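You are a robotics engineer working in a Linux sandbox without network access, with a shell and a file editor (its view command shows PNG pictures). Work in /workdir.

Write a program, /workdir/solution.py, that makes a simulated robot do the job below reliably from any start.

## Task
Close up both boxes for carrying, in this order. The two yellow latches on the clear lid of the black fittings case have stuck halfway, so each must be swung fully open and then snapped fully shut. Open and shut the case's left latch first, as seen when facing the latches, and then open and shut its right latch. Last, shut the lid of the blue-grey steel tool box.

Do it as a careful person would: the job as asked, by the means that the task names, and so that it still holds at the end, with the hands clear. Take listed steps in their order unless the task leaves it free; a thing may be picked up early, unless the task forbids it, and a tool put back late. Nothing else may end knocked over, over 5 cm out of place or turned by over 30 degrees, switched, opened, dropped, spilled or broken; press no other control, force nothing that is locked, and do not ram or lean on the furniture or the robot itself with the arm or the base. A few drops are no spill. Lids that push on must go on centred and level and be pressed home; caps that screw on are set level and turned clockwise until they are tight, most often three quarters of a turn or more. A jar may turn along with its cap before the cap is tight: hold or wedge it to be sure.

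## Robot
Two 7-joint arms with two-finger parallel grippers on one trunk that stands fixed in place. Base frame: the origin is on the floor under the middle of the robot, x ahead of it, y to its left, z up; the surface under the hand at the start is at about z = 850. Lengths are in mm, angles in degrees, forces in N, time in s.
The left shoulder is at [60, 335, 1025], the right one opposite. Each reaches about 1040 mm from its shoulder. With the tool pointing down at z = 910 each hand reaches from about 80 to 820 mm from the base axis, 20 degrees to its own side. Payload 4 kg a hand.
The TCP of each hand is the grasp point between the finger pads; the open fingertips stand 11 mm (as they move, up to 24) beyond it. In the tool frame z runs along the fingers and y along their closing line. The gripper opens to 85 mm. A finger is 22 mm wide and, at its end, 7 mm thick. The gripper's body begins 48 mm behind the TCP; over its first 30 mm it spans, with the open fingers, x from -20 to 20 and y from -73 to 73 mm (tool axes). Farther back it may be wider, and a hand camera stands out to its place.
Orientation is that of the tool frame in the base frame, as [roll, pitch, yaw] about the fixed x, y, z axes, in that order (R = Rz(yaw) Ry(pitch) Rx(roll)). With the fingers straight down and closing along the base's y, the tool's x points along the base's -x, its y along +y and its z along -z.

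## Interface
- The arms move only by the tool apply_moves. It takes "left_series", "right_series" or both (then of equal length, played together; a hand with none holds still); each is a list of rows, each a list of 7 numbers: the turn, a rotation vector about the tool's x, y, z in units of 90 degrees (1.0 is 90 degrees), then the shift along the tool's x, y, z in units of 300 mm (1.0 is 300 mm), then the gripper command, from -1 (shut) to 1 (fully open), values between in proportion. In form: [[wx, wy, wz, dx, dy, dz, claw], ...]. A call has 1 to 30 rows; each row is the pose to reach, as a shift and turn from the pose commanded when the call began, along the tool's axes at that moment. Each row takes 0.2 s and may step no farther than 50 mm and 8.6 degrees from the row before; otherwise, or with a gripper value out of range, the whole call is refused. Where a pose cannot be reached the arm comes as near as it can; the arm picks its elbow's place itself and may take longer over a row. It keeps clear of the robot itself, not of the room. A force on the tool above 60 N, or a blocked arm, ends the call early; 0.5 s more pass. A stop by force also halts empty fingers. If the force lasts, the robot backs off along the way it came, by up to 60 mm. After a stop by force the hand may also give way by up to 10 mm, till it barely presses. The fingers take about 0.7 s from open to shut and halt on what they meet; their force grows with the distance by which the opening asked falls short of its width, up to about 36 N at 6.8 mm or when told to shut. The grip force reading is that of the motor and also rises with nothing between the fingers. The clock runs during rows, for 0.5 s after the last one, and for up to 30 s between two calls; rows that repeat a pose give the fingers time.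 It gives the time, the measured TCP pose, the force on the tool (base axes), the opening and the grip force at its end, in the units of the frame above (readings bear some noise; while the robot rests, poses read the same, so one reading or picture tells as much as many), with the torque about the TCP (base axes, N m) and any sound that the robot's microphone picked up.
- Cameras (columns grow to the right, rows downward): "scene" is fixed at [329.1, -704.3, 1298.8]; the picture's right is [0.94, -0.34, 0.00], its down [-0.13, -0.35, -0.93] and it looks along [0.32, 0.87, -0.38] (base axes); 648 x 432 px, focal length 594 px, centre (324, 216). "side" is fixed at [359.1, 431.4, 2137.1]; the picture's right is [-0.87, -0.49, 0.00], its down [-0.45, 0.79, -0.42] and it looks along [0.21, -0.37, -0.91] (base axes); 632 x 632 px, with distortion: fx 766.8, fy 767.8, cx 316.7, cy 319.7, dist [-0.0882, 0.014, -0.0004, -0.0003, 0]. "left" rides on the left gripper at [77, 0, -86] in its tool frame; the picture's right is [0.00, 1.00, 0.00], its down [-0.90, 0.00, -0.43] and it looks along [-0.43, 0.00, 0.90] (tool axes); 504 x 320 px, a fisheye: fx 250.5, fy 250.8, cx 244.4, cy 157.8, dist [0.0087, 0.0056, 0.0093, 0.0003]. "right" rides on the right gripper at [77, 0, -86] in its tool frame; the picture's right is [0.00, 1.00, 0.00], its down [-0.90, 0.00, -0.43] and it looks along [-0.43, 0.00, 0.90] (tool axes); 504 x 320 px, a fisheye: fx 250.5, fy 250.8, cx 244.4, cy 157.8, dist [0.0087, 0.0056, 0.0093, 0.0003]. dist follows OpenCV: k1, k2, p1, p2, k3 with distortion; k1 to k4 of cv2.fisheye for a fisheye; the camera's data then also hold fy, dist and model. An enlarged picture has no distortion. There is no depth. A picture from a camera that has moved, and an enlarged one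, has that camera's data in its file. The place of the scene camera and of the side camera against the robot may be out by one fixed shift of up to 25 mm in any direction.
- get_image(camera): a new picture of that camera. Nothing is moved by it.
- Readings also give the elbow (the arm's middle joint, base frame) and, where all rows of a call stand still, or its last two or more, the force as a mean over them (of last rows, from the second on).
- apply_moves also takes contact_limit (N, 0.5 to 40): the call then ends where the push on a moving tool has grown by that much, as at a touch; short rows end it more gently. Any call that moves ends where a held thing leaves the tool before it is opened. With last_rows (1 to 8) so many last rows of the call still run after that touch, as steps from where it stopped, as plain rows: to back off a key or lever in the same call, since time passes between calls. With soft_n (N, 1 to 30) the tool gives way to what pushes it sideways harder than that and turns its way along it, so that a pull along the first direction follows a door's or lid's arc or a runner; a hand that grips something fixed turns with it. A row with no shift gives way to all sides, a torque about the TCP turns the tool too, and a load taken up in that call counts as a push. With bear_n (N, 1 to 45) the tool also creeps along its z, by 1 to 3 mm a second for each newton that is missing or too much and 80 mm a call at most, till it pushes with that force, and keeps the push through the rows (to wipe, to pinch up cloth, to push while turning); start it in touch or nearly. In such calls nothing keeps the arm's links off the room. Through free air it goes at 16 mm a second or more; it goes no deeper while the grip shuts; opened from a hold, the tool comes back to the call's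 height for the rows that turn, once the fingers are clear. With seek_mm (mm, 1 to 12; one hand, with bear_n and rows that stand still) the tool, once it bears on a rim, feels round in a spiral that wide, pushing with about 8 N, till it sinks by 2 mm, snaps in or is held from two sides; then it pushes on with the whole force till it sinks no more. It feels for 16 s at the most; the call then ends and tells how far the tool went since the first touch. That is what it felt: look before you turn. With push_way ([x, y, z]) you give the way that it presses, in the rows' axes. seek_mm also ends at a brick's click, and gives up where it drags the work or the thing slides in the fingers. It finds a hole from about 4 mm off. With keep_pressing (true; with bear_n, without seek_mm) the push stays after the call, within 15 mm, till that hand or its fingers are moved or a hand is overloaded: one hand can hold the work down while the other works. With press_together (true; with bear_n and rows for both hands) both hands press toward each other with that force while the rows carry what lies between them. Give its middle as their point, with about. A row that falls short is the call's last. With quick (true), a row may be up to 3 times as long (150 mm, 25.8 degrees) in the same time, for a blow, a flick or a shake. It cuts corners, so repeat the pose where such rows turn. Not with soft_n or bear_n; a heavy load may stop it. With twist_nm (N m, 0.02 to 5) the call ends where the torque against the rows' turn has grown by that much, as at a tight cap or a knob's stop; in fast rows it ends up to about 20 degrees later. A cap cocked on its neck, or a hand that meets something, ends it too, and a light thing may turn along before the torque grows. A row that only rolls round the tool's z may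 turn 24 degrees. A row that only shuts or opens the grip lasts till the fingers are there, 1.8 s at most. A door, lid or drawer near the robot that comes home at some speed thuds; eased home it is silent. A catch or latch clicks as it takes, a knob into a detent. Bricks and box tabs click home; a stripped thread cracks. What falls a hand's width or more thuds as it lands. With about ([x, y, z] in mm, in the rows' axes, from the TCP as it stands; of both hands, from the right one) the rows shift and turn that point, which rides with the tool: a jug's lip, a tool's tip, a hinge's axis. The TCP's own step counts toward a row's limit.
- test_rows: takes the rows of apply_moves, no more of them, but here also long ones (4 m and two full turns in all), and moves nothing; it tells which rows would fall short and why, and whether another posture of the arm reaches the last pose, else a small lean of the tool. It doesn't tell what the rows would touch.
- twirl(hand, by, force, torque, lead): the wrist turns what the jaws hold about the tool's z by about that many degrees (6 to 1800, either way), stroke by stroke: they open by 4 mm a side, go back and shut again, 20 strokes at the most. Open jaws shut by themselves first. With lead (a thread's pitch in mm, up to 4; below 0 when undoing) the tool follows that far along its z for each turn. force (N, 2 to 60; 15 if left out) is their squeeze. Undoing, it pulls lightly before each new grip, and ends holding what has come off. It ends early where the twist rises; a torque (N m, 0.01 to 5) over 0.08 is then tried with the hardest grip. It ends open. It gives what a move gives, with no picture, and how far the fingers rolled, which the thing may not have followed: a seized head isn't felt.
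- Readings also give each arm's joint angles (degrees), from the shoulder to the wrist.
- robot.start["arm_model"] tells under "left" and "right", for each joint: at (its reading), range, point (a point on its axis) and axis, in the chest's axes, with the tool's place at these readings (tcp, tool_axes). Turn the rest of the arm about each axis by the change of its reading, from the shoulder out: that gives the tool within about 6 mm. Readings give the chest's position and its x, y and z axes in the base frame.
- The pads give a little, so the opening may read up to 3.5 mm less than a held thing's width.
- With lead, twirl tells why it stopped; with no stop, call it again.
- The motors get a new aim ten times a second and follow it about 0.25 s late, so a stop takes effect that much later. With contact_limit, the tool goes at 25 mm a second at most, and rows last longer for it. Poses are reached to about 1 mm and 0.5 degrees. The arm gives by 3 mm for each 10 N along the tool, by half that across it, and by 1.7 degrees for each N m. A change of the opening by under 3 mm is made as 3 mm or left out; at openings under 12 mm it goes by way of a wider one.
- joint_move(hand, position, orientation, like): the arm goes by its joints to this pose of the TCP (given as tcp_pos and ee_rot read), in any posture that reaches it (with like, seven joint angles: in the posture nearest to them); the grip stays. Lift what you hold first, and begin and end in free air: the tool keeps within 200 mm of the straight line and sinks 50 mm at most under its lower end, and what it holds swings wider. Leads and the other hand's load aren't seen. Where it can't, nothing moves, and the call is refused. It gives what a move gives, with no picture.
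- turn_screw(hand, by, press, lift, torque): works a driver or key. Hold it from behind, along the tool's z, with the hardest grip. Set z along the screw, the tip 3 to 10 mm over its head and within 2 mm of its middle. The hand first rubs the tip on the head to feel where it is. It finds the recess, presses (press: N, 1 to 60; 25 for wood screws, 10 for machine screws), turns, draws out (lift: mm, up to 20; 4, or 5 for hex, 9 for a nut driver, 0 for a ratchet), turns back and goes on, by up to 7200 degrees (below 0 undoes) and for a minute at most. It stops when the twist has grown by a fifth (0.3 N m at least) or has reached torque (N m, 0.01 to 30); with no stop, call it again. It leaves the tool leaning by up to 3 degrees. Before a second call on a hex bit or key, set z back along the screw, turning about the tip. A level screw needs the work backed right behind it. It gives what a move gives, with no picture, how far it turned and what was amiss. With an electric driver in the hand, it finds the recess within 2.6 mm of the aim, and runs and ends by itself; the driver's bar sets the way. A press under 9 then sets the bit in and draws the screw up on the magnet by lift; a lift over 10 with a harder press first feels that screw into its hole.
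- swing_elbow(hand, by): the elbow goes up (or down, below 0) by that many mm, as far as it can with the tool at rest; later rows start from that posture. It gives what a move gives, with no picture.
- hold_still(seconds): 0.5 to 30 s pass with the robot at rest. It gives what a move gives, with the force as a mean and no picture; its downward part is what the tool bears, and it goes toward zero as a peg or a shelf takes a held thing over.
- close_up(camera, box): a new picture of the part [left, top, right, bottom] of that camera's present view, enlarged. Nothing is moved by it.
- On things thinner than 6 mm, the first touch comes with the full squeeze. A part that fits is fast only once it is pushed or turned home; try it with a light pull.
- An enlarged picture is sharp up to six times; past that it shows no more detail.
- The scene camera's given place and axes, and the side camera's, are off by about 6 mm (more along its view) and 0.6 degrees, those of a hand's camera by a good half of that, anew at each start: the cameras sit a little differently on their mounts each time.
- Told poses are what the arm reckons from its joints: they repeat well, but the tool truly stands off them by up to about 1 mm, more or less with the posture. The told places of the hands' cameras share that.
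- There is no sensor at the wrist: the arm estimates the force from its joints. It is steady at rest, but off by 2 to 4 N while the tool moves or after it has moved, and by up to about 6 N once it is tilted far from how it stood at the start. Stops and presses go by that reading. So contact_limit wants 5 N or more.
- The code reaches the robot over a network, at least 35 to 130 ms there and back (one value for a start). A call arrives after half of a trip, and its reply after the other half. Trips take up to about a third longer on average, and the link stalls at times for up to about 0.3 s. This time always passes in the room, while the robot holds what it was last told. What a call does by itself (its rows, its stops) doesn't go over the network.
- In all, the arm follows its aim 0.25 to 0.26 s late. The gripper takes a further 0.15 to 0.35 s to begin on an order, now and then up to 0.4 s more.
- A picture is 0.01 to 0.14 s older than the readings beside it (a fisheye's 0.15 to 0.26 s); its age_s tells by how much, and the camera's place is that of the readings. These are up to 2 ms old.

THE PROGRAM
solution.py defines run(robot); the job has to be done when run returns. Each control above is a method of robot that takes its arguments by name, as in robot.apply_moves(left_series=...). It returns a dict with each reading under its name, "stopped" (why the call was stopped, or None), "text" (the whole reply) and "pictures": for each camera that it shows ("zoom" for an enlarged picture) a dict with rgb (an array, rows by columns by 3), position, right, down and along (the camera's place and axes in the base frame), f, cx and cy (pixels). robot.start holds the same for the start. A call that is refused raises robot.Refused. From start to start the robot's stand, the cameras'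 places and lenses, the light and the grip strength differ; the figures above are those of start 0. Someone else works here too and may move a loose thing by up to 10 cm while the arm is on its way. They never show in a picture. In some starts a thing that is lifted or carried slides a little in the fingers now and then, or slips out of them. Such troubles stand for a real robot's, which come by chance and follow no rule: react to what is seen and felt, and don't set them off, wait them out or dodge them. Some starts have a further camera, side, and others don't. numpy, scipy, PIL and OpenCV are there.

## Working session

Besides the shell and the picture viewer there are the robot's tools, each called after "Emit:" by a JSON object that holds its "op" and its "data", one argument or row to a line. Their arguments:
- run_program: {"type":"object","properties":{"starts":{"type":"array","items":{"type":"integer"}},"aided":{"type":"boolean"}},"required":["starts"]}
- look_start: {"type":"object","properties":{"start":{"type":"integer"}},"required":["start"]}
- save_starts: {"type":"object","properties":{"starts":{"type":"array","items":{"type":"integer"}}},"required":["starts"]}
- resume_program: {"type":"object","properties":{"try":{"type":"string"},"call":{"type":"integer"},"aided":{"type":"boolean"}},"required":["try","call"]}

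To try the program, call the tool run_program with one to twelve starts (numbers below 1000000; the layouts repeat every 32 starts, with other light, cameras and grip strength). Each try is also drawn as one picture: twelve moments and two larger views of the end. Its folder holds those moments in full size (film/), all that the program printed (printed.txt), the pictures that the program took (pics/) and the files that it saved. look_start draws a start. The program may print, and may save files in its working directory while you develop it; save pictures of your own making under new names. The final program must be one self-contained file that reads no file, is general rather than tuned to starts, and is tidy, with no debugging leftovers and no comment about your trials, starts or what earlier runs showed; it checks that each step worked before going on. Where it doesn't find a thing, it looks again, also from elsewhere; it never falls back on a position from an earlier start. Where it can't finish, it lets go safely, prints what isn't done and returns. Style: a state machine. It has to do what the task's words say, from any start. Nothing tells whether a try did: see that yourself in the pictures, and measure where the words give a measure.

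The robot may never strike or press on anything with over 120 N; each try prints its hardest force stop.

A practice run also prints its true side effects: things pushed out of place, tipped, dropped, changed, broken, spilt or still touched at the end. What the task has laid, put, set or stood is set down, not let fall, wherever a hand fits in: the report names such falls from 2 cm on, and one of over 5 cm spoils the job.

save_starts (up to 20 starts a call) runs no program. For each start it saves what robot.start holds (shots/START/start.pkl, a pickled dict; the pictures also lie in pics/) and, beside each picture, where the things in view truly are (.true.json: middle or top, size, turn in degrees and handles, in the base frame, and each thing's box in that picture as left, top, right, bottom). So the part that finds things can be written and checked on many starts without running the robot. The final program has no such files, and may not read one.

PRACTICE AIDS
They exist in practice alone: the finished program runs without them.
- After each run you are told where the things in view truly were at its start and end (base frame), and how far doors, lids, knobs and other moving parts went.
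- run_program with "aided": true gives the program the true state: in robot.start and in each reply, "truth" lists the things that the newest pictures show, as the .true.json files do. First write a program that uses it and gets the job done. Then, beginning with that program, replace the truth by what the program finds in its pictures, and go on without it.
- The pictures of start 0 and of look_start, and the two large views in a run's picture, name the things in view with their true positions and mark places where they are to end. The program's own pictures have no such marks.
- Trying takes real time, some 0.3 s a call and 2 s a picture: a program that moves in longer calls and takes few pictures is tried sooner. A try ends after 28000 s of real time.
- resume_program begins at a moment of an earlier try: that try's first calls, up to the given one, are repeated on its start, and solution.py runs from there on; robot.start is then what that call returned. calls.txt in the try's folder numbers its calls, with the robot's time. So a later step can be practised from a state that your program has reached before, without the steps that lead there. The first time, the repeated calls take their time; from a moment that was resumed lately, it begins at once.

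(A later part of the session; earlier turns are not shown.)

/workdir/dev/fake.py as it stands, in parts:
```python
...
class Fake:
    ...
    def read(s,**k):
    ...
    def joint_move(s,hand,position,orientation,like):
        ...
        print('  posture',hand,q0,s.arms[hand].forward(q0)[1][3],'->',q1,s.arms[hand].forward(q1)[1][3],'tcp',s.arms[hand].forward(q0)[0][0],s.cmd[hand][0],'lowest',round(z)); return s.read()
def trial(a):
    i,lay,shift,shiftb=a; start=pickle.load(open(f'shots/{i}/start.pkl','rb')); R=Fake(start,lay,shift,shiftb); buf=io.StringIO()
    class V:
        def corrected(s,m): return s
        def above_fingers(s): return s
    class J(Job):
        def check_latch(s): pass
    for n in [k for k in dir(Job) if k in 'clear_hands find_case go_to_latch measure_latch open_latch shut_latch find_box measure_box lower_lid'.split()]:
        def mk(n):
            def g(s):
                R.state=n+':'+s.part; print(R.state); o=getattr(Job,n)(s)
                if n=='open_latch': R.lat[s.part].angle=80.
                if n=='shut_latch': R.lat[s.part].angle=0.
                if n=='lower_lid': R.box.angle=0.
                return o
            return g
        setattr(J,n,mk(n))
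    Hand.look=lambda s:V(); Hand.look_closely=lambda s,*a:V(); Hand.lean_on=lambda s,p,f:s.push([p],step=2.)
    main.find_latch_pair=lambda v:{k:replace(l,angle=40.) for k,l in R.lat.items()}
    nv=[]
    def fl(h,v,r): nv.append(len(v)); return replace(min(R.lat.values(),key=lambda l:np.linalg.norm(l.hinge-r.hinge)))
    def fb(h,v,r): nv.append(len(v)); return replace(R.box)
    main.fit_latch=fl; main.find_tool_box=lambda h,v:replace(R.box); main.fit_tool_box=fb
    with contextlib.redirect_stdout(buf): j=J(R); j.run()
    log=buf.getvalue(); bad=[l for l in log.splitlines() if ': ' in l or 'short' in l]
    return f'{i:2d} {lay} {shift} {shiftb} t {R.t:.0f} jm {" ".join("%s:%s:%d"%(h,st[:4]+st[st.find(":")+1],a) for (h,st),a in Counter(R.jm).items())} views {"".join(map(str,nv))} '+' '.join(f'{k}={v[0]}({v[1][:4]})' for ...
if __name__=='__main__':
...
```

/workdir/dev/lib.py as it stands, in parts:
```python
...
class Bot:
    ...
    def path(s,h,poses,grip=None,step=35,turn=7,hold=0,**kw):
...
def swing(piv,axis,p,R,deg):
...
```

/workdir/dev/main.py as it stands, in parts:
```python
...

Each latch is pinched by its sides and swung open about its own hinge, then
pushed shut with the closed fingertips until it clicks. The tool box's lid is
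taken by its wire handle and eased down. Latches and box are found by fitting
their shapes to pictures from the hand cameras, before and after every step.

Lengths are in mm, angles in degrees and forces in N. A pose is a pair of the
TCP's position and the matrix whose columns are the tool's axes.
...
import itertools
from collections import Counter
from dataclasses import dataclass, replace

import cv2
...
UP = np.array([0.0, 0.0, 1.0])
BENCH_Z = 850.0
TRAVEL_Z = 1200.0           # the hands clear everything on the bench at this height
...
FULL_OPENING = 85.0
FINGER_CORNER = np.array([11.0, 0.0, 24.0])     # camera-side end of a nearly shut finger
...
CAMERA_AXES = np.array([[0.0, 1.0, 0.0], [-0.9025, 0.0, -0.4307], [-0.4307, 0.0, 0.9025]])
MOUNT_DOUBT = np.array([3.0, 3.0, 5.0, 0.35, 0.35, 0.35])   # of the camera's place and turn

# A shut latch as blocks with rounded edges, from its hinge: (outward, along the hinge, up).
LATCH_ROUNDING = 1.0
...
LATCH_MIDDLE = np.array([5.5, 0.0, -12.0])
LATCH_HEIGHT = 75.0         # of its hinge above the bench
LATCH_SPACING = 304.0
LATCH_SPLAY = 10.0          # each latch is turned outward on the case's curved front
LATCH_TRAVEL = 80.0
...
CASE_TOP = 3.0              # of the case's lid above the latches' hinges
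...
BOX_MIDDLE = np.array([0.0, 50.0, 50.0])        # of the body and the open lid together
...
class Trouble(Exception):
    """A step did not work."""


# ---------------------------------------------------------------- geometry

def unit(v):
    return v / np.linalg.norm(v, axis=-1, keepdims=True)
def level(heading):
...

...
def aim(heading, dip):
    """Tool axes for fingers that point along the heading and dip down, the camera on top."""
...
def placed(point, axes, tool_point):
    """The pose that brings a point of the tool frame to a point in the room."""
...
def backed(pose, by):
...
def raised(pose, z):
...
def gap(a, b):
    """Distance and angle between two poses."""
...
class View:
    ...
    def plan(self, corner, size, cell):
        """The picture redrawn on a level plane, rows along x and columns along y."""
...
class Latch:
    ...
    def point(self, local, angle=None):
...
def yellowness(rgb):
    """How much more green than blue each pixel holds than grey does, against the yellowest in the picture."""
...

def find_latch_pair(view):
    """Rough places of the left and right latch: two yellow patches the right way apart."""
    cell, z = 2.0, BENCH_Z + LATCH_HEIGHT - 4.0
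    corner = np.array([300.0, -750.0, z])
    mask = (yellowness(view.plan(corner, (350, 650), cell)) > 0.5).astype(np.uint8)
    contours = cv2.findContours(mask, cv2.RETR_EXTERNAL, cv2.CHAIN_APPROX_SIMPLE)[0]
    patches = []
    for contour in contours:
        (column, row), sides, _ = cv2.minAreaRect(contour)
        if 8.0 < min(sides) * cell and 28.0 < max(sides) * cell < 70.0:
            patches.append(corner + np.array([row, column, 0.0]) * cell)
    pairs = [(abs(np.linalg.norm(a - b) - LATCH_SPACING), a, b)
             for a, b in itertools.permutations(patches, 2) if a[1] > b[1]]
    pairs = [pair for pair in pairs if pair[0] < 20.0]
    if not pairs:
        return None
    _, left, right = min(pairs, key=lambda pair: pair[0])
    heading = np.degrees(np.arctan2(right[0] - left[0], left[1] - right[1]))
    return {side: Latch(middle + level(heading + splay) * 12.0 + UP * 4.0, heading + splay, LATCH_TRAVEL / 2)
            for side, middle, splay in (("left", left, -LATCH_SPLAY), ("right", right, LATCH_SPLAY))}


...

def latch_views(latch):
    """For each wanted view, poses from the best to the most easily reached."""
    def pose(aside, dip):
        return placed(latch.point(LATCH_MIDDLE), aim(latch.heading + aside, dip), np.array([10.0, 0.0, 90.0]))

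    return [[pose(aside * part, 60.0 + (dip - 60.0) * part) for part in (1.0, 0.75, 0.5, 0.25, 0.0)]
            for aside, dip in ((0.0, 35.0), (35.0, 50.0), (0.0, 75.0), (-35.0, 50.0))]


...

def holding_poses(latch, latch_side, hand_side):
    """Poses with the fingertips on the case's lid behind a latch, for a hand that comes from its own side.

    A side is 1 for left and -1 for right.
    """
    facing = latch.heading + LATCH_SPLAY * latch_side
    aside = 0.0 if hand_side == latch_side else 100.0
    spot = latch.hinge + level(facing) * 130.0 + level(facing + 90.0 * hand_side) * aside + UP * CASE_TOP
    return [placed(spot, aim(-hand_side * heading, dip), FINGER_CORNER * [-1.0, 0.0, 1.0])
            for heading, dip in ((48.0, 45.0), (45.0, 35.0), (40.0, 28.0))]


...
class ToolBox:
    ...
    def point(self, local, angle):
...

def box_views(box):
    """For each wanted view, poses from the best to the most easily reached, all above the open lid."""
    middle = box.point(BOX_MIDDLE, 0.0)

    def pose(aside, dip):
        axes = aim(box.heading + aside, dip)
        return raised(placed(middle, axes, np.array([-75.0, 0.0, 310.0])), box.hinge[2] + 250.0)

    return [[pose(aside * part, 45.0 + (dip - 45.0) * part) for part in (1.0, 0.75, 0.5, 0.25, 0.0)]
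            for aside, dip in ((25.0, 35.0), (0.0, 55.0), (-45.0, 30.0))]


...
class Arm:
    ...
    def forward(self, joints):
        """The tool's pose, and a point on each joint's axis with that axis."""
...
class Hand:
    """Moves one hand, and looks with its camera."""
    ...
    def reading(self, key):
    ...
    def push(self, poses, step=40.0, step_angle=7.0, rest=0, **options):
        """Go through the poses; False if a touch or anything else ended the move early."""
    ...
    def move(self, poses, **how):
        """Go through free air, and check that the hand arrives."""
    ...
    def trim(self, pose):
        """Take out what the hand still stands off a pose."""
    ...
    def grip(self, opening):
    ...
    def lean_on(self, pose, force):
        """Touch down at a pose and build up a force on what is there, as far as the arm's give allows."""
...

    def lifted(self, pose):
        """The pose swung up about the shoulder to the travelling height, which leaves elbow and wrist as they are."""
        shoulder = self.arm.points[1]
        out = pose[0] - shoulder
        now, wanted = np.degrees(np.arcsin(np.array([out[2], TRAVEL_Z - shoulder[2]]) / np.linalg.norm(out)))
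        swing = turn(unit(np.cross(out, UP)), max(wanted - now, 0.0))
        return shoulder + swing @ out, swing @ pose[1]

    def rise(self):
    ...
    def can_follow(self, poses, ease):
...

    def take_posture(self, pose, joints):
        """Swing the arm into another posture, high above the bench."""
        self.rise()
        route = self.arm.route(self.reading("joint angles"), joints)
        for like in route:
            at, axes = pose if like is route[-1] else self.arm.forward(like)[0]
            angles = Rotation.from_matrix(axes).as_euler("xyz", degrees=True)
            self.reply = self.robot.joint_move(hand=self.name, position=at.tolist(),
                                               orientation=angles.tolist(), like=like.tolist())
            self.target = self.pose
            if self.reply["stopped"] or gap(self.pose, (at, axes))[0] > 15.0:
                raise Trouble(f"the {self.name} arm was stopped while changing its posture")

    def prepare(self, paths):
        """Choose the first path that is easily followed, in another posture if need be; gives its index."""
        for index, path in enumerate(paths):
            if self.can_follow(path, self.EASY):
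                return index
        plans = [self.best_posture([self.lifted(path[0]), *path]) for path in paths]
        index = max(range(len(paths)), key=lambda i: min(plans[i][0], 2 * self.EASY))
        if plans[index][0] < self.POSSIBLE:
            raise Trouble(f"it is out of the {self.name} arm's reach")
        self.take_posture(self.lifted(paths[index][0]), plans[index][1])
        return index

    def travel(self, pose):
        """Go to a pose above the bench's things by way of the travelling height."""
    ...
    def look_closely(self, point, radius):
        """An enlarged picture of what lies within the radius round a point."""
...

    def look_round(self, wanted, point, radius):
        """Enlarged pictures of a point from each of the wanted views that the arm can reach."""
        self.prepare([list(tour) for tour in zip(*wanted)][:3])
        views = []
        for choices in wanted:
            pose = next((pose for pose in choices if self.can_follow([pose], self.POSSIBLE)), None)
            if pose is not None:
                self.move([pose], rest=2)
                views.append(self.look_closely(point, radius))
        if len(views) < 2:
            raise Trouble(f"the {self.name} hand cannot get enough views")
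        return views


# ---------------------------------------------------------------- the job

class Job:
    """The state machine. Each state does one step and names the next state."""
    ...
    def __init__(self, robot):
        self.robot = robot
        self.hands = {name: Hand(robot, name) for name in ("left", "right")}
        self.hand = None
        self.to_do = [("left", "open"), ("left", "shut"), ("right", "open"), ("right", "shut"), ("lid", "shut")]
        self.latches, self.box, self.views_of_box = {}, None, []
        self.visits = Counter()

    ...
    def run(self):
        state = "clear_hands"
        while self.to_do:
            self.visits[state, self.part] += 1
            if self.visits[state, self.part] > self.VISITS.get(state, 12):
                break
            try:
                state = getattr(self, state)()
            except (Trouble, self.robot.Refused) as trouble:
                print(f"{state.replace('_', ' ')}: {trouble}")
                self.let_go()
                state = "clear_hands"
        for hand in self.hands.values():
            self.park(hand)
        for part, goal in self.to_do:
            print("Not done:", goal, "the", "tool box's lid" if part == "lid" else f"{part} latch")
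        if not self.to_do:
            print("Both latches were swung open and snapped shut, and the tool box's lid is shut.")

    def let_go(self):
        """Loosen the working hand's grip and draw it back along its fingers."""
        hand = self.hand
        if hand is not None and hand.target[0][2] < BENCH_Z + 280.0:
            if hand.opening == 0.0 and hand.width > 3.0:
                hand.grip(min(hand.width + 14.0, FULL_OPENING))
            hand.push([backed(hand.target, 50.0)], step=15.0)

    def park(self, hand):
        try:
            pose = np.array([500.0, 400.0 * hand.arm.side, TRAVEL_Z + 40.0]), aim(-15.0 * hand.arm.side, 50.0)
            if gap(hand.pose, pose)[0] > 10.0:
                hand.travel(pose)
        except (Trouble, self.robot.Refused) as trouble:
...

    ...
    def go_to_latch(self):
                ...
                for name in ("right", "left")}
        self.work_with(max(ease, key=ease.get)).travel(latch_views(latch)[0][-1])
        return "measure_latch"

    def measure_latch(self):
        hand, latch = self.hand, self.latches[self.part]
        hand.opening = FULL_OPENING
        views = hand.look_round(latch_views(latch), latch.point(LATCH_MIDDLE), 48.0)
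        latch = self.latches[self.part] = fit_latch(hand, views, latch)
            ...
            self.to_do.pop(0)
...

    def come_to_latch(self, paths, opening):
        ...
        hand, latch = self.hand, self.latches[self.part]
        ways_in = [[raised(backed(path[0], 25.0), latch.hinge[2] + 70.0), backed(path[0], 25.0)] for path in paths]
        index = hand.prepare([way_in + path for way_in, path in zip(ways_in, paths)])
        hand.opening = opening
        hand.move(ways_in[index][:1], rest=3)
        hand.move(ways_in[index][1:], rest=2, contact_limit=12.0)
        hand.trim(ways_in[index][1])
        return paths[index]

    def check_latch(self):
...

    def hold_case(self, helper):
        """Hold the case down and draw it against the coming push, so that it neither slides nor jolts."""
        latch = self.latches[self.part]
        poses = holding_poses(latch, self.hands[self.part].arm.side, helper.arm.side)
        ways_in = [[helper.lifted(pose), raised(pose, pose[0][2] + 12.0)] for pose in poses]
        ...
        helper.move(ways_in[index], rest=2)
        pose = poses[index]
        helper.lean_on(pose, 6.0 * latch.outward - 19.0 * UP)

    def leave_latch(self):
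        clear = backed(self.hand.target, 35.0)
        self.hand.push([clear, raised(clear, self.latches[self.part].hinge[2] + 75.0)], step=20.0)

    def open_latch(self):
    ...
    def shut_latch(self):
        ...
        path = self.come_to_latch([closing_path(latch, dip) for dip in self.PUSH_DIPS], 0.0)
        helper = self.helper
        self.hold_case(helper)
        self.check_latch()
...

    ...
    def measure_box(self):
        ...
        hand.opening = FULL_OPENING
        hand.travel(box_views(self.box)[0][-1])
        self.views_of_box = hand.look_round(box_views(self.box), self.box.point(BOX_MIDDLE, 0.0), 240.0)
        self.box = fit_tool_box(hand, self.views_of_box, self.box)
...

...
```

View /workdir/start0/pics/000_scene.png

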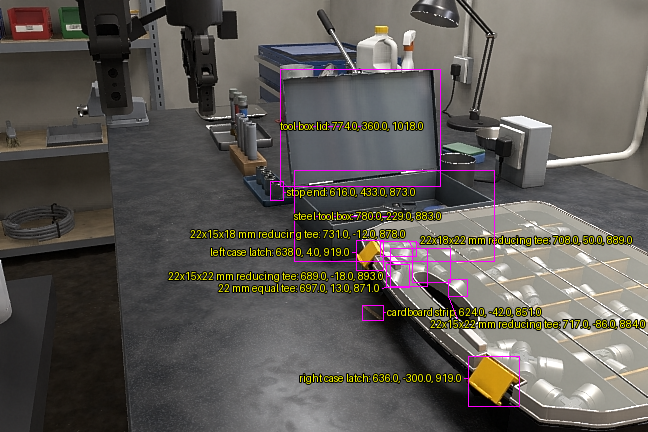

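View /workdir/start0/pics/000_side.png

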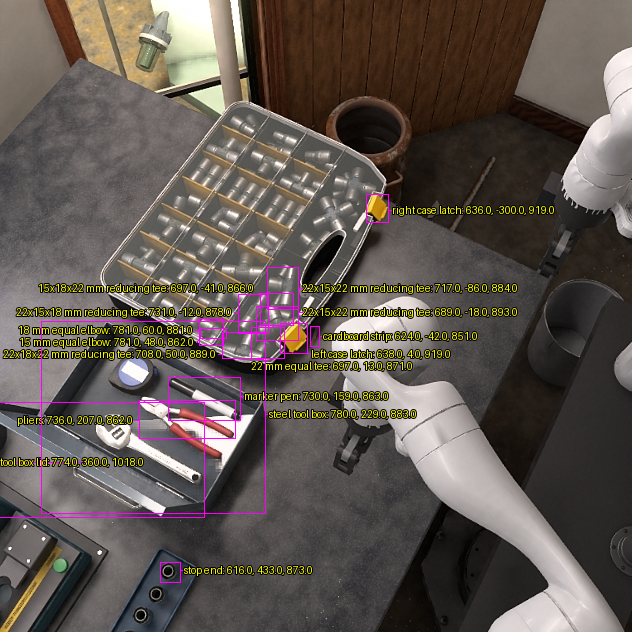

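```bash
cd /workdir; cp dev/main.py dev/main_v1.py; python3 - <<'EOF'
import re
s=open('dev/main.py').read()
def sub(a,b):
    global s
    assert s.count(a)==1,(s.count(a),a)
    s=s.replace(a,b)

sub('''Each latch is pinched by its sides and swung open about its own hinge, then
pushed shut with the closed fingertips until it clicks. The tool box's lid is
taken by its wire handle and eased down. Latches and box are found by fitting
their shapes to pictures from the hand cameras, before and after every step.
''','''Each latch is pinched by its sides and swung open about its own hinge, then
pushed shut with the closed fingertips until it clicks, while the other hand
holds the case still. The tool box's lid is taken by its wire handle and eased
down. Latches and box are found by fitting their shapes to pictures from the
hand cameras, before and after every step.
''')
sub('''from collections import Counter
''','''from collections import Counter
from contextlib import suppress
''')
sub('''    """A step did not work."""
''','''    """A step did not work."""


class OutOfReach(Trouble):
    """No posture of the arm serves for a move."""
''')

# latch finder: a second, lower threshold
sub('''def find_latch_pair(view):
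    """Rough places of the left and right latch: two yellow patches the right way apart."""
    cell, z = 2.0, BENCH_Z + LATCH_HEIGHT - 4.0
    corner = np.array([300.0, -750.0, z])
    mask = (yellowness(view.plan(corner, (350, 650), cell)) > 0.5).astype(np.uint8)
    contours = cv2.findContours(mask, cv2.RETR_EXTERNAL, cv2.CHAIN_APPROX_SIMPLE)[0]
    patches = []
    for contour in contours:
        (column, row), sides, _ = cv2.minAreaRect(contour)
        if 8.0 < min(sides) * cell and 28.0 < max(sides) * cell < 70.0:
            patches.append(corner + np.array([row, column, 0.0]) * cell)
    pairs = [(abs(np.linalg.norm(a - b) - LATCH_SPACING), a, b)
             for a, b in itertools.permutations(patches, 2) if a[1] > b[1]]
    pairs = [pair for pair in pairs if pair[0] < 20.0]
    if not pairs:
        return None
    _, left, right = min(pairs, key=lambda pair: pair[0])
    heading = np.degrees(np.arctan2(right[0] - left[0], left[1] - right[1]))
    return {side: Latch(middle + level(heading + splay) * 12.0 + UP * 4.0, heading + splay, LATCH_TRAVEL / 2)
            for side, middle, splay in (("left", left, -LATCH_SPLAY), ("right", right, LATCH_SPLAY))}
''','''def yellow_patches(view, threshold):
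    """Places of the yellow patches of about a latch's size, taken to lie at a latch's height."""
    cell, corner = 2.0, np.array([300.0, -750.0, BENCH_Z + LATCH_HEIGHT - 4.0])
    mask = (yellowness(view.plan(corner, (350, 650), cell)) > threshold).astype(np.uint8)
    contours = cv2.findContours(mask, cv2.RETR_EXTERNAL, cv2.CHAIN_APPROX_SIMPLE)[0]
    return [corner + np.array([row, column, 0.0]) * cell
            for (column, row), sides, _ in map(cv2.minAreaRect, contours)
            if 8.0 < min(sides) * cell and 28.0 < max(sides) * cell < 70.0]


def find_latch_pair(view):
    """Rough places of the left and right latch: two yellow patches the right way apart."""
    for threshold in (0.5, 0.35):
        pairs = [(abs(np.linalg.norm(a - b) - LATCH_SPACING), a, b)
                 for a, b in itertools.permutations(yellow_patches(view, threshold), 2) if a[1] > b[1]]
        miss, left, right = min(pairs, key=lambda pair: pair[0], default=(np.inf, None, None))
        if miss < 20.0:
            heading = np.degrees(np.arctan2(right[0] - left[0], left[1] - right[1]))
            return {side: Latch(middle + level(facing) * 12.0 + UP * 4.0, facing, LATCH_TRAVEL / 2)
                    for side, middle, facing in (("left", left, heading - LATCH_SPLAY),
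                                                 ("right", right, heading + LATCH_SPLAY))}
    return None
''')

# tours
sub('''def latch_views(latch):
    """For each wanted view, poses from the best to the most easily reached."""
    def pose(aside, dip):
        return placed(latch.point(LATCH_MIDDLE), aim(latch.heading + aside, dip), np.array([10.0, 0.0, 90.0]))

    return [[pose(aside * part, 60.0 + (dip - 60.0) * part) for part in (1.0, 0.75, 0.5, 0.25, 0.0)]
            for aside, dip in ((0.0, 35.0), (35.0, 50.0), (0.0, 75.0), (-35.0, 50.0))]
''','''def latch_view(latch, aside=0.0, steeper=0.0):
    """A pose from which the hand's camera sees the latch from near by."""
    axes = aim(latch.heading + aside, 60.0 + steeper)
    return placed(latch.point(LATCH_MIDDLE), axes, np.array([10.0, 0.0, 90.0]))


def latch_tours(latch):
    """Rounds of views, from the widest to the most easily reached."""
    views = np.array([[0.0, -25.0], [35.0, -10.0], [0.0, 15.0], [-35.0, -10.0]])
    return [[latch_view(latch, *view) for view in views * spread] for spread in TOUR_SPREADS]
''')
sub('''def box_views(box):
    """For each wanted view, poses from the best to the most easily reached, all above the open lid."""
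    middle = box.point(BOX_MIDDLE, 0.0)

    def pose(aside, dip):
        axes = aim(box.heading + aside, dip)
        return raised(placed(middle, axes, np.array([-75.0, 0.0, 310.0])), box.hinge[2] + 250.0)

    return [[pose(aside * part, 45.0 + (dip - 45.0) * part) for part in (1.0, 0.75, 0.5, 0.25, 0.0)]
            for aside, dip in ((25.0, 35.0), (0.0, 55.0), (-45.0, 30.0))]
''','''def box_view(box, aside=0.0, steeper=0.0):
    """A pose above the open lid from which the hand's camera sees the whole box."""
    axes = aim(box.heading + aside, 45.0 + steeper)
    return raised(placed(box.point(BOX_MIDDLE, 0.0), axes, np.array([-75.0, 0.0, 310.0])), box.hinge[2] + 250.0)


def box_tours(box):
    """Rounds of views, from the widest to the most easily reached."""
    views = np.array([[25.0, -10.0], [0.0, 10.0], [-45.0, -15.0]])
    return [[box_view(box, *view) for view in views * spread] for spread in TOUR_SPREADS]
''')
sub('''MOUNT_DOUBT = np.array([3.0, 3.0, 5.0, 0.35, 0.35, 0.35])   # of the camera's place and turn
''','''MOUNT_DOUBT = np.array([3.0, 3.0, 5.0, 0.35, 0.35, 0.35])   # of the camera's place and turn
TOUR_SPREADS = (1.0, 0.8, 0.6)                              # of a round of views, as the arm's reach allows
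''')
sub('''    def look_round(self, wanted, point, radius):
        """Enlarged pictures of a point from each of the wanted views that the arm can reach."""
        self.prepare([list(tour) for tour in zip(*wanted)][:3])
        views = []
        for choices in wanted:
            pose = next((pose for pose in choices if self.can_follow([pose], self.POSSIBLE)), None)
            if pose is not None:
                self.move([pose], rest=2)
                views.append(self.look_closely(point, radius))
        if len(views) < 2:
            raise Trouble(f"the {self.name} hand cannot get enough views")
        return views
''','''    def look_round(self, tours, point, radius):
        """Enlarged pictures of a point from the poses of one tour, less those that the arm cannot reach."""
        try:
            tour = tours[self.prepare(tours)]
        except OutOfReach:
            if len(tours[0]) == 2:
                raise
            shorter = [list(poses) for poses in itertools.combinations(tours[-1], len(tours[-1]) - 1)]
            return self.look_round(shorter, point, radius)
        views = []
        for pose in tour:
            self.move([pose], rest=2)
            views.append(self.look_closely(point, radius))
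        return views
''')
sub('''            raise Trouble(f"it is out of the {self.name} arm's reach")''','''            raise OutOfReach(f"it is out of the {self.name} arm's reach")''')
sub('''.travel(latch_views(latch)[0][-1])''','''.travel(latch_view(latch))''')
sub('''hand.look_round(latch_views(latch),''','''hand.look_round(latch_tours(latch),''')
sub('''hand.travel(box_views(self.box)[0][-1])''','''hand.travel(box_view(self.box))''')
sub('''hand.look_round(box_views(self.box),''','''hand.look_round(box_tours(self.box),''')

# way out of a latch
sub('''def holding_poses(latch, latch_side, hand_side):''','''def way_out(latch, pose, by=35.0):
    """Poses that draw the fingers back from a latch and lift them above the case."""
    clear = backed(pose, by)
    return [clear, raised(clear, latch.hinge[2] + 75.0)]


def holding_poses(latch, latch_side, hand_side):''')
sub('''    aside = 0.0 if hand_side == latch_side else 100.0
    spot = latch.hinge + level(facing) * 130.0 + level(facing + 90.0 * hand_side) * aside + UP * CASE_TOP
    return [placed(spot, aim(-hand_side * heading, dip), FINGER_CORNER * [-1.0, 0.0, 1.0])
            for heading, dip in ((48.0, 45.0), (45.0, 35.0), (40.0, 28.0))]
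''','''    behind = latch.hinge + level(facing) * 130.0 + UP * CASE_TOP
    asides = (0.0,) if hand_side == latch_side else (100.0, 180.0)
    return [placed(behind + level(facing + 90.0 * hand_side) * aside, aim(-hand_side * heading, dip),
                   FINGER_CORNER * [-1.0, 0.0, 1.0])
            for aside in asides for heading, dip in ((48.0, 45.0), (45.0, 35.0), (40.0, 28.0))]
''')
sub('''        ways_in = [[raised(backed(path[0], 25.0), latch.hinge[2] + 70.0), backed(path[0], 25.0)] for path in paths]
        index = hand.prepare([way_in + path for way_in, path in zip(ways_in, paths)])
        hand.opening = opening
        hand.move(ways_in[index][:1], rest=3)
        hand.move(ways_in[index][1:], rest=2, contact_limit=12.0)
        hand.trim(ways_in[index][1])
        return paths[index]
''','''        ways = [way_out(latch, path[0], 25.0)[::-1] + path + way_out(latch, path[-1]) for path in paths]
        index = hand.prepare(ways)
        above, before = ways[index][:2]
        hand.opening = opening
        hand.move([above], rest=3)
        hand.move([before], rest=2, contact_limit=12.0)
        hand.trim(before)
        return paths[index]
''')
sub('''    def hold_case(self, helper):
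        """Hold the case down and draw it against the coming push, so that it neither slides nor jolts."""
        latch = self.latches[self.part]
''','''    def hold_case(self):
        """Hold the case down and draw it against the coming push, so that it neither slides nor jolts."""
        helper, latch = self.helper, self.latches[self.part]
''')
sub('''        pose = poses[index]
        helper.lean_on(pose, 6.0 * latch.outward - 19.0 * UP)

    def leave_latch(self):
        clear = backed(self.hand.target, 35.0)
        self.hand.push([clear, raised(clear, self.latches[self.part].hinge[2] + 75.0)], step=20.0)
''','''        helper.lean_on(poses[index], 6.0 * latch.outward - 19.0 * UP)

    def leave_latch(self):
        self.hand.push(way_out(self.latches[self.part], self.hand.target), step=20.0)
''')
a=s.index("        helper = self.helper\n        self.hold_case(helper)"); b=s.index('''        return "measure_latch"

    def find_box''')
s=s[:a]+'''        with suppress(OutOfReach):
            self.hold_case()
        self.check_latch()
        hand.clicked = False
        hand.push(path, step=4.0, contact_limit=20.0)
        hand.press_until_click(-0.33 * latch.outward - 0.94 * UP)
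        self.leave_latch()
        self.helper.let_go()
        self.park(self.helper)
'''+s[b:]
sub('''    def lifted(self, pose):''','''    def press_until_click(self, way):
        """Press on in small steps, with a bounded travel and force."""
        for _ in range(15):
            if self.clicked or np.linalg.norm(self.reading("force")) > 45.0:
                break
            if not self.push([(self.target[0] + 2.0 * way, self.target[1])]):
                break

    def let_go(self):
        """Stop pressing, loosen the grip and draw back along the fingers."""
        if self.pose[0][2] < TRAVEL_Z - 70.0:
            if gap(self.pose, self.target)[0] > 3.0:
                self.push([self.pose], step=5.0)
            if self.opening == 0.0 and self.width > 3.0:
                self.grip(min(self.width + 14.0, FULL_OPENING))
            self.push([backed(self.target, 50.0)], step=15.0)

    def lifted(self, pose):''')
a=s.index('''    def let_go(self):
        """Loosen the working'''); b=s.index('    def park(self, hand):')
s=s[:a]+s[b:]
sub('''                self.let_go()
                state = "clear_hands"''','''                self.hand.let_go()
                self.helper.let_go()
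                state = "clear_hands"''')
sub('''        self.hand = None
''','''        self.hand = self.hands["right"]
''')
sub('''    def take_posture(self, pose, joints):
        """Swing the arm into another posture, high above the bench."""
        self.rise()
        route = self.arm.route(self.reading("joint angles"), joints)
        for like in route:
            at, axes = pose if like is route[-1] else self.arm.forward(like)[0]
            angles = Rotation.from_matrix(axes).as_euler("xyz", degrees=True)
            self.reply = self.robot.joint_move(hand=self.name, position=at.tolist(),
                                               orientation=angles.tolist(), like=like.tolist())
            self.target = self.pose
            if self.reply["stopped"] or gap(self.pose, (at, axes))[0] > 15.0:
                raise Trouble(f"the {self.name} arm was stopped while changing its posture")
''','''    def swing(self, pose, joints):
        angles = Rotation.from_matrix(pose[1]).as_euler("xyz", degrees=True)
        self.reply = self.robot.joint_move(hand=self.name, position=pose[0].tolist(),
                                           orientation=angles.tolist(), like=joints.tolist())
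        self.target = self.pose
        if self.reply["stopped"] or gap(self.pose, pose)[0] > 15.0:
            raise Trouble(f"the {self.name} arm was stopped while changing its posture")

    def take_posture(self, pose, joints):
        """Swing the arm into another posture, high above the bench."""
        self.rise()
        for waypoint in self.arm.route(self.reading("joint angles"), joints)[:-1]:
            with suppress(self.robot.Refused):
                self.swing(self.arm.forward(waypoint)[0], waypoint)
        self.swing(pose, joints)
''')
open('dev/main.py','w').write(s)
EOF
python3 -m pyflakes dev/main.py 2>&1 | head; awk 'length>120' dev/main.py
sed -i 's/^def trial(a):/_lr=Hand.look_round; _pr=Hand.prepare\ndef trial(a):/' dev/fake.py
python3 - <<'EOF'
s=open('/workdir/dev/fake.py').read()
s=s.replace("    nv=[]\n","""    nv=[]; lv=[]
    def pr(s,paths):
        i=_pr(s,paths); s.last=i; return i
    def lr(s,*a):
        o=_lr(s,*a); lv.append(s.last); return o
    Hand.prepare=pr; Hand.look_round=lr
""").replace("""views {"".join(map(str,nv))} '""","""views {"".join(map(str,nv))}/{"".join(map(str,lv))} '""")
open('/workdir/dev/fake.py','w').write(s)
EOF
OMP_NUM_THREADS=1 timeout 560 python3 dev/fake.py all 32 2>&1 | cut -c1-300
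```

```text
python3.13: No module named pyflakes
 0 (650, 2) (0, 0) (0, 0) t 237 jm r:findl:3 r:measl:3 r:measr:5 l:measl:4 views 444444343/21100100 arms=8(shut) arms_jm=269(meas) case=41(shut) ease=11(lowe) lid=36(lowe) lid_jm=134(meas) z_jm=1200(meas)
 1 (650, -48) (0, 0) (0, 0) t 231 jm r:findl:4 r:measl:3 l:lowel:5 views 444444343/10001000 arms=9(shut) arms_jm=308(meas) case=29(shut) ease=10(meas) lid=29(lowe) lid_jm=74(lowe) z_jm=1187(lowe)
 2 (550, -48) (0, 0) (0, 0) t 264 jm r:findl:3 r:measr:11 r:findl:4 l:lowel:7 l:measl:9 views 444444343/21122210 arms=9(shut) arms_jm=229(meas) case=41(shut) ease=-10(find) lid=29(lowe) lid_jm=71(lowe) z_jm=1180(find)
        fell short right [ 373. -249. 1200.] [-53.   6. -75.  80.   6.  95. 159.]
 3 (600, -98) (0, 0) (0, 0) t 243 jm l:findl:4 r:findl:4 r:go_tr:5 r:findl:4 l:measl:7 views 444444343/11011000 arms=10(shut) arms_jm=216(find) case=41(shut) ease=8(find) lid=29(lowe) lid_jm=162(find) z_jm=1200(meas)
 4 (600, -48) (0, 0) (0, 0) t 250 jm r:go_tr:5 r:measr:7 r:findl:4 l:lowel:5 views 444444343/00021200 arms=9(shut) arms_jm=240(go_t) case=41(shut) ease=4(find) lid=29(lowe) lid_jm=74(lowe) z_jm=1187(lowe)
 5 (650, 2) (0, 0) (0, 0) t 223 jm r:findl:3 r:measl:3 l:measl:4 views 444444343/21101200 arms=8(shut) arms_jm=269(meas) case=41(shut) ease=9(find) lid=36(lowe) lid_jm=134(meas) z_jm=1200(meas)
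 6 (650, -48) (0, 0) (0, 0) t 226 jm r:findl:3 r:measl:3 l:lowel:4 views 444444343/10002020 arms=9(shut) arms_jm=299(meas) case=41(shut) ease=11(meas) lid=29(lowe) lid_jm=76(lowe) z_jm=1200(lowe)
 7 (550, -48) (0, 0) (0, 0) t 237 jm r:findl:3 r:measr:11 r:findl:4 views 444444343/21122201 arms=9(shut) arms_jm=355(meas) case=41(shut) ease=-10(find) lid=29(lowe) lid_jm=463(find) z_jm=1200(find)
 8 (600, -98) (0, 0) (0, 0) t 247 jm r:go_tr:5 r:findl:4 l:lowel:6 l:measl:7 views 444444343/11011000 arms=10(shut) arms_jm=279(go_t) case=41(shut) ease=8(find) lid=29(lowe) lid_jm=74(lowe) z_jm=1187(lowe)
 9 (600, -48) (0, 0) (0, 0) t 229 jm r:findl:3 r:openr:4 r:findl:4 l:measl:4 views 444444343/22221100 arms=9(shut) arms_jm=330(meas) case=41(shut) ease=6(find) lid=36(lowe) lid_jm=134(meas) z_jm=1184(find)
10 (650, 2) (0, 0) (0, 0) t 229 jm l:findl:3 r:measr:5 l:lowel:5 views 444444343/11200100 arms=8(shut) arms_jm=222(find) case=41(shut) ease=8(find) lid=29(lowe) lid_jm=74(lowe) z_jm=1187(lowe)
11 (650, -48) (0, 0) (0, 0) t 228 jm r:findl:3 r:measl:3 l:lowel:5 views 444444343/10001000 arms=9(shut) arms_jm=308(meas) case=41(shut) ease=10(meas) lid=29(lowe) lid_jm=74(lowe) z_jm=1187(lowe)
12 (550, -48) (0, 0) (0, 0) t 264 jm r:findl:3 r:measr:11 r:findl:4 l:lowel:7 l:measl:9 views 444444343/21122210 arms=9(shut) arms_jm=229(meas) case=41(shut) ease=-10(find) lid=29(lowe) lid_jm=71(lowe) z_jm=1186(find)
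13 (600, -98) (0, 0) (0, 0) t 249 jm r:go_tr:5 r:findl:4 l:lowel:6 l:measl:7 views 444444343/00011000 arms=10(shut) arms_jm=279(go_t) case=41(shut) ease=8(find) lid=29(lowe) lid_jm=74(lowe) z_jm=1187(lowe)
14 (600, -48) (0, 0) (0, 0) t 221 jm r:findl:3 r:openr:4 r:findl:4 views 444444343/22221101 arms=9(shut) arms_jm=399(find) case=41(shut) ease=6(find) lid=29(lowe) lid_jm=474(find) z_jm=1200(find)
15 (650, 2) (0, 0) (0, 0) t 227 jm r:measr:5 l:lowel:5 views 444444343/11200100 arms=8(shut) arms_jm=497(meas) case=41(shut) ease=10(meas) lid=29(lowe) lid_jm=74(lowe) z_jm=1187(lowe)
16 (650, -48) (0, 0) (0, 0) t 231 jm r:findl:4 r:measl:3 l:lowel:5 views 444444343/10002000 arms=9(shut) arms_jm=307(meas) case=29(shut) ease=2(find) lid=29(lowe) lid_jm=74(lowe) z_jm=1187(lowe)
17 (550, -48) (0, 0) (0, 0) t 235 jm r:findl:3 r:measr:11 r:findl:4 views 444444343/21222210 arms=9(shut) arms_jm=351(meas) case=41(shut) ease=-10(find) lid=29(lowe) lid_jm=477(find) z_jm=1200(find)
18 (600, -98) (0, 0) (0, 0) t 244 jm r:go_tr:5 r:findl:4 l:lowel:5 l:measl:7 views 444444343/11011000 arms=10(shut) arms_jm=281(go_t) case=41(shut) ease=8(find) lid=29(lowe) lid_jm=74(lowe) z_jm=1187(lowe)
19 (600, -48) (0, 0) (0, 0) t 248 jm r:go_tr:5 r:measr:7 r:findl:4 l:lowel:4 views 444444343/00021200 arms=9(shut) arms_jm=241(go_t) case=41(shut) ease=4(find) lid=29(lowe) lid_jm=74(lowe) z_jm=1187(lowe)
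20 (650, 2) (0, 0) (0, 0) t 236 jm r:findl:3 r:measl:3 r:measr:5 l:lowel:5 views 444444343/21100100 arms=8(shut) arms_jm=268(meas) case=41(shut) ease=11(meas) lid=29(lowe) lid_jm=74(lowe) z_jm=1187(lowe)
21 (650, -48) (0, 0) (0, 0) t 226 jm r:findl:3 r:measl:3 l:lowel:4 views 444444343/10002020 arms=9(shut) arms_jm=298(meas) case=41(shut) ease=7(find) lid=29(lowe) lid_jm=76(lowe) z_jm=1200(lowe)
22 (550, -48) (0, 0) (0, 0) t 264 jm r:findl:3 r:measr:11 r:findl:4 l:lowel:6 l:measl:9 views 444444343/21122200 arms=9(shut) arms_jm=229(meas) case=41(shut) ease=-10(find) lid=29(lowe) lid_jm=74(lowe) z_jm=1187(lowe)
23 (600, -98) (0, 0) (0, 0) t 247 jm r:go_tr:5 r:findl:4 l:lowel:6 l:measl:7 views 444444343/11011000 arms=10(shut) arms_jm=277(go_t) case=41(shut) ease=8(find) lid=29(lowe) lid_jm=74(lowe) z_jm=1187(lowe)
24 (600, -48) (0, 0) (0, 0) t 207 jm r:findl:3 views 444444343/11122201 arms=9(shut) arms_jm=481(find) case=41(shut) ease=4(find) lid=29(lowe) lid_jm=596(find) z_jm=1200(find)
25 (650, 2) (0, 0) (0, 0) t 241 jm r:findl:4 r:measl:3 r:measr:5 l:lowel:6 views 444444343/21100110 arms=8(shut) arms_jm=269(meas) case=41(shut) ease=3(find) lid=29(lowe) lid_jm=71(lowe) z_jm=1199(lowe)
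26 (650, -48) (0, 0) (0, 0) t 228 jm r:findl:4 r:measl:3 l:lowel:4 views 444444343/10002020 arms=9(shut) arms_jm=299(meas) case=41(shut) ease=2(find) lid=29(lowe) lid_jm=76(lowe) z_jm=1200(lowe)
27 (550, -48) (0, 0) (0, 0) t 258 jm r:go_tr:5 r:measr:4 r:findl:4 l:lowel:7 l:measl:9 views 444444343/01122210 arms=9(shut) arms_jm=229(meas) case=41(shut) ease=-10(find) lid=29(lowe) lid_jm=71(lowe) z_jm=1199(lowe)
28 (600, -98) (0, 0) (0, 0) t 255 jm r:findl:3 r:go_tr:5 r:findl:4 l:measl:11 l:lowel:5 views 444444343/11011000 arms=10(shut) arms_jm=266(go_t) case=41(shut) ease=8(find) lid=29(lowe) lid_jm=74(lowe) z_jm=1187(lowe)
29 (600, -48) (0, 0) (0, 0) t 232 jm r:findl:4 r:openr:4 r:findl:4 l:lowel:6 views 444444343/22221110 arms=9(shut) arms_jm=427(find) case=41(shut) ease=5(find) lid=29(lowe) lid_jm=71(lowe) z_jm=1192(find)
30 (650, 2) (0, 0) (0, 0) t 237 jm r:findl:3 r:measl:3 r:measr:5 l:measl:4 views 444444343/21100100 arms=8(shut) arms_jm=268(meas) case=41(shut) ease=10(meas) lid=36(lowe) lid_jm=134(meas) z_jm=1200(meas)
31 (650, -48) (0, 0) (0, 0) t 228 jm r:findl:4 r:measl:3 l:lowel:4 views 444444343/10001000 arms=9(shut) arms_jm=308(meas) case=29(shut) ease=10(meas) lid=29(lowe) lid_jm=74(lowe) z_jm=1187(lowe)
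```

```bash
cd /workdir; python3 - <<'EOF'
s=open('dev/main.py').read()
def sub(a,b):
    global s
    assert s.count(a)==1,(s.count(a),a)
    s=s.replace(a,b)
a=s.index("    def look_round(self, tours"); b=s.index("\n\n# ---------------------------------------------------------------- the job")
s=s[:a]+'''    def look_round(self, tours, point, radius):
        """Enlarged pictures of a point, each from the widest view that leaves the rest of a tour in reach."""
        try:
            sure = tours[self.prepare(tours)]
        except OutOfReach:
            if len(tours[0]) == 2:
                raise
            return self.look_round([tour[1:] for tour in tours], point, radius)
        views = []
        for index, choices in enumerate(zip(*tours)):
            reached = (pose for pose in choices if self.can_follow([pose, *sure[index + 1:]], 2 * self.POSSIBLE))
            self.move([next(reached, sure[index])], rest=2)
            views.append(self.look_closely(point, radius))
        return views
'''+s[b:]
sub("TOUR_SPREADS = (1.0, 0.8, 0.6)                              #","TOUR_SPREADS = (1.0, 0.75, 0.5)                             #")
sub('''        """Stop pressing, loosen the grip and draw back along the fingers."""
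        if self.pose[0][2] < TRAVEL_Z - 70.0:
            if gap(self.pose, self.target)[0] > 3.0:
                self.push([self.pose], step=5.0)
''','''        """Loosen the grip and draw back along the fingers."""
        if self.pose[0][2] < TRAVEL_Z - 70.0:
''')
sub('''        self.helper.let_go()
        self.park(self.helper)
        return''','''        self.release_case()
        return''')
sub('''                self.helper.let_go()
''','''                self.release_case()
''')
sub('''    def leave_latch(self):''','''    def release_case(self):
        helper = self.helper
        if helper.pose[0][2] < BENCH_Z + 150.0:
            helper.push([helper.pose, raised(helper.pose, helper.pose[0][2] + 15.0)], step=5.0)
        self.park(helper)

    def leave_latch(self):''')
open('dev/main.py','w').write(s)
EOF
OMP_NUM_THREADS=1 timeout 560 python3 dev/fake.py all 20 2>&1 | cut -c1-300
```

```text
 0 (650, 2) (0, 0) (0, 0) t 247 jm r:findl:3 r:measl:3 r:shutl:3 r:measr:5 l:lowel:4 views 444444343/21112220 arms=22(shut) arms_jm=191(shut) case=41(shut) ease=5(meas) lid=29(lowe) lid_jm=82(lowe) z_jm=1200(lowe)
 1 (650, -48) (0, 0) (0, 0) t 232 jm r:findl:4 r:measl:3 l:lowel:4 views 444444343/10001000 arms=22(shut) arms_jm=308(meas) case=29(shut) ease=8(meas) lid=29(lowe) lid_jm=74(lowe) z_jm=1187(lowe)
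 2 (550, -48) (0, 0) (0, 0) t 264 jm r:findl:3 r:openl:3 r:go_tr:5 r:findl:4 l:lowel:6 l:measl:9 views 444444343/20022200 arms=22(shut) arms_jm=228(open) case=41(shut) ease=6(meas) lid=29(lowe) lid_jm=74(lowe) z_jm=1180(find)
        fell short right [ 373. -249. 1200.] [-53.   6. -75.  80.   6.  95. 159.]
 3 (600, -98) (0, 0) (0, 0) t 247 jm l:findl:4 r:findl:4 r:go_tr:5 r:findl:4 l:measl:7 views 444444343/11011000 arms=23(shut) arms_jm=216(find) case=41(shut) ease=6(find) lid=29(lowe) lid_jm=162(find) z_jm=1200(meas)
 4 (600, -48) (0, 0) (0, 0) t 249 jm r:go_tr:5 r:measr:4 r:findl:4 l:measl:5 views 444444343/00021101 arms=22(shut) arms_jm=241(go_t) case=41(shut) ease=5(meas) lid=29(lowe) lid_jm=270(meas) z_jm=1187(meas)
 5 (650, 2) (0, 0) (0, 0) t 248 jm r:findl:3 r:measl:3 r:shutl:3 r:measr:5 l:lowel:4 views 444444343/21112220 arms=22(shut) arms_jm=190(shut) case=41(shut) ease=5(meas) lid=29(lowe) lid_jm=82(lowe) z_jm=1200(lowe)
 6 (650, -48) (0, 0) (0, 0) t 238 jm r:findl:3 r:measl:3 l:measl:3 l:lowel:5 views 444444343/10001000 arms=22(shut) arms_jm=303(meas) case=41(shut) ease=7(meas) lid=29(lowe) lid_jm=74(lowe) z_jm=1187(lowe)
 7 (550, -48) (0, 0) (0, 0) t 238 jm r:findl:3 r:openl:3 r:go_tr:5 r:findl:4 views 444444343/20022201 arms=22(shut) arms_jm=231(open) case=41(shut) ease=6(meas) lid=29(lowe) lid_jm=298(go_t) z_jm=1200(find)
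 8 (600, -98) (0, 0) (0, 0) t 250 jm r:go_tr:5 r:findl:4 l:lowel:5 l:measl:7 views 444444343/10011000 arms=23(shut) arms_jm=280(go_t) case=41(shut) ease=6(find) lid=29(lowe) lid_jm=74(lowe) z_jm=1187(lowe)
 9 (600, -48) (0, 0) (0, 0) t 237 jm r:findl:3 r:openr:4 r:findl:4 l:lowel:4 views 444444343/21121120 arms=22(shut) arms_jm=423(find) case=41(shut) ease=4(meas) lid=29(lowe) lid_jm=71(lowe) z_jm=1184(find)
10 (650, 2) (0, 0) (0, 0) t 230 jm l:findl:3 r:openl:3 l:lowel:5 views 444444343/11101200 arms=22(shut) arms_jm=190(open) case=41(shut) ease=5(meas) lid=29(lowe) lid_jm=74(lowe) z_jm=1187(lowe)
11 (650, -48) (0, 0) (0, 0) t 229 jm r:findl:3 r:measl:3 l:lowel:4 views 444444343/10001000 arms=22(shut) arms_jm=308(meas) case=29(shut) ease=8(meas) lid=29(lowe) lid_jm=74(lowe) z_jm=1187(lowe)
12 (550, -48) (0, 0) (0, 0) t 267 jm r:findl:3 r:openl:3 r:go_tr:5 r:findl:4 l:lowel:8 l:measl:9 views 444444343/20022210 arms=22(shut) arms_jm=225(go_t) case=41(shut) ease=6(meas) lid=29(lowe) lid_jm=71(lowe) z_jm=1186(find)
13 (600, -98) (0, 0) (0, 0) t 250 jm r:go_tr:5 r:findl:4 l:lowel:5 l:measl:7 views 444444343/00011000 arms=23(shut) arms_jm=281(go_t) case=41(shut) ease=6(find) lid=29(lowe) lid_jm=74(lowe) z_jm=1187(lowe)
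14 (600, -48) (0, 0) (0, 0) t 232 jm r:findl:3 r:openr:4 r:findl:4 views 444444343/21121100 arms=22(shut) arms_jm=399(find) case=41(shut) ease=4(meas) lid=29(lowe) lid_jm=474(find) z_jm=1200(find)
15 (650, 2) (0, 0) (0, 0) t 226 jm r:openl:3 l:lowel:4 views 444444343/11101200 arms=22(shut) arms_jm=190(open) case=41(shut) ease=4(meas) lid=29(lowe) lid_jm=74(lowe) z_jm=1187(lowe)
16 (650, -48) (0, 0) (0, 0) t 233 jm r:findl:4 r:measl:3 l:lowel:4 views 444444343/10001000 arms=22(shut) arms_jm=308(meas) case=29(shut) ease=2(find) lid=29(lowe) lid_jm=74(lowe) z_jm=1187(lowe)
17 (550, -48) (0, 0) (0, 0) t 237 jm r:findl:3 r:openl:3 r:go_tr:5 r:findl:4 views 444444343/20022201 arms=22(shut) arms_jm=228(open) case=41(shut) ease=6(meas) lid=29(lowe) lid_jm=298(go_t) z_jm=1200(find)
18 (600, -98) (0, 0) (0, 0) t 242 jm r:go_tr:5 r:findl:4 l:measl:7 views 444444343/10011000 arms=23(shut) arms_jm=283(go_t) case=41(shut) ease=6(find) lid=29(lowe) lid_jm=250(meas) z_jm=1200(meas)
19 (600, -48) (0, 0) (0, 0) t 239 jm r:go_tr:5 r:measr:4 r:findl:4 views 444444343/00021101 arms=22(shut) arms_jm=242(go_t) case=41(shut) ease=7(meas) lid=29(lowe) lid_jm=294(go_t) z_jm=1200(find)
```

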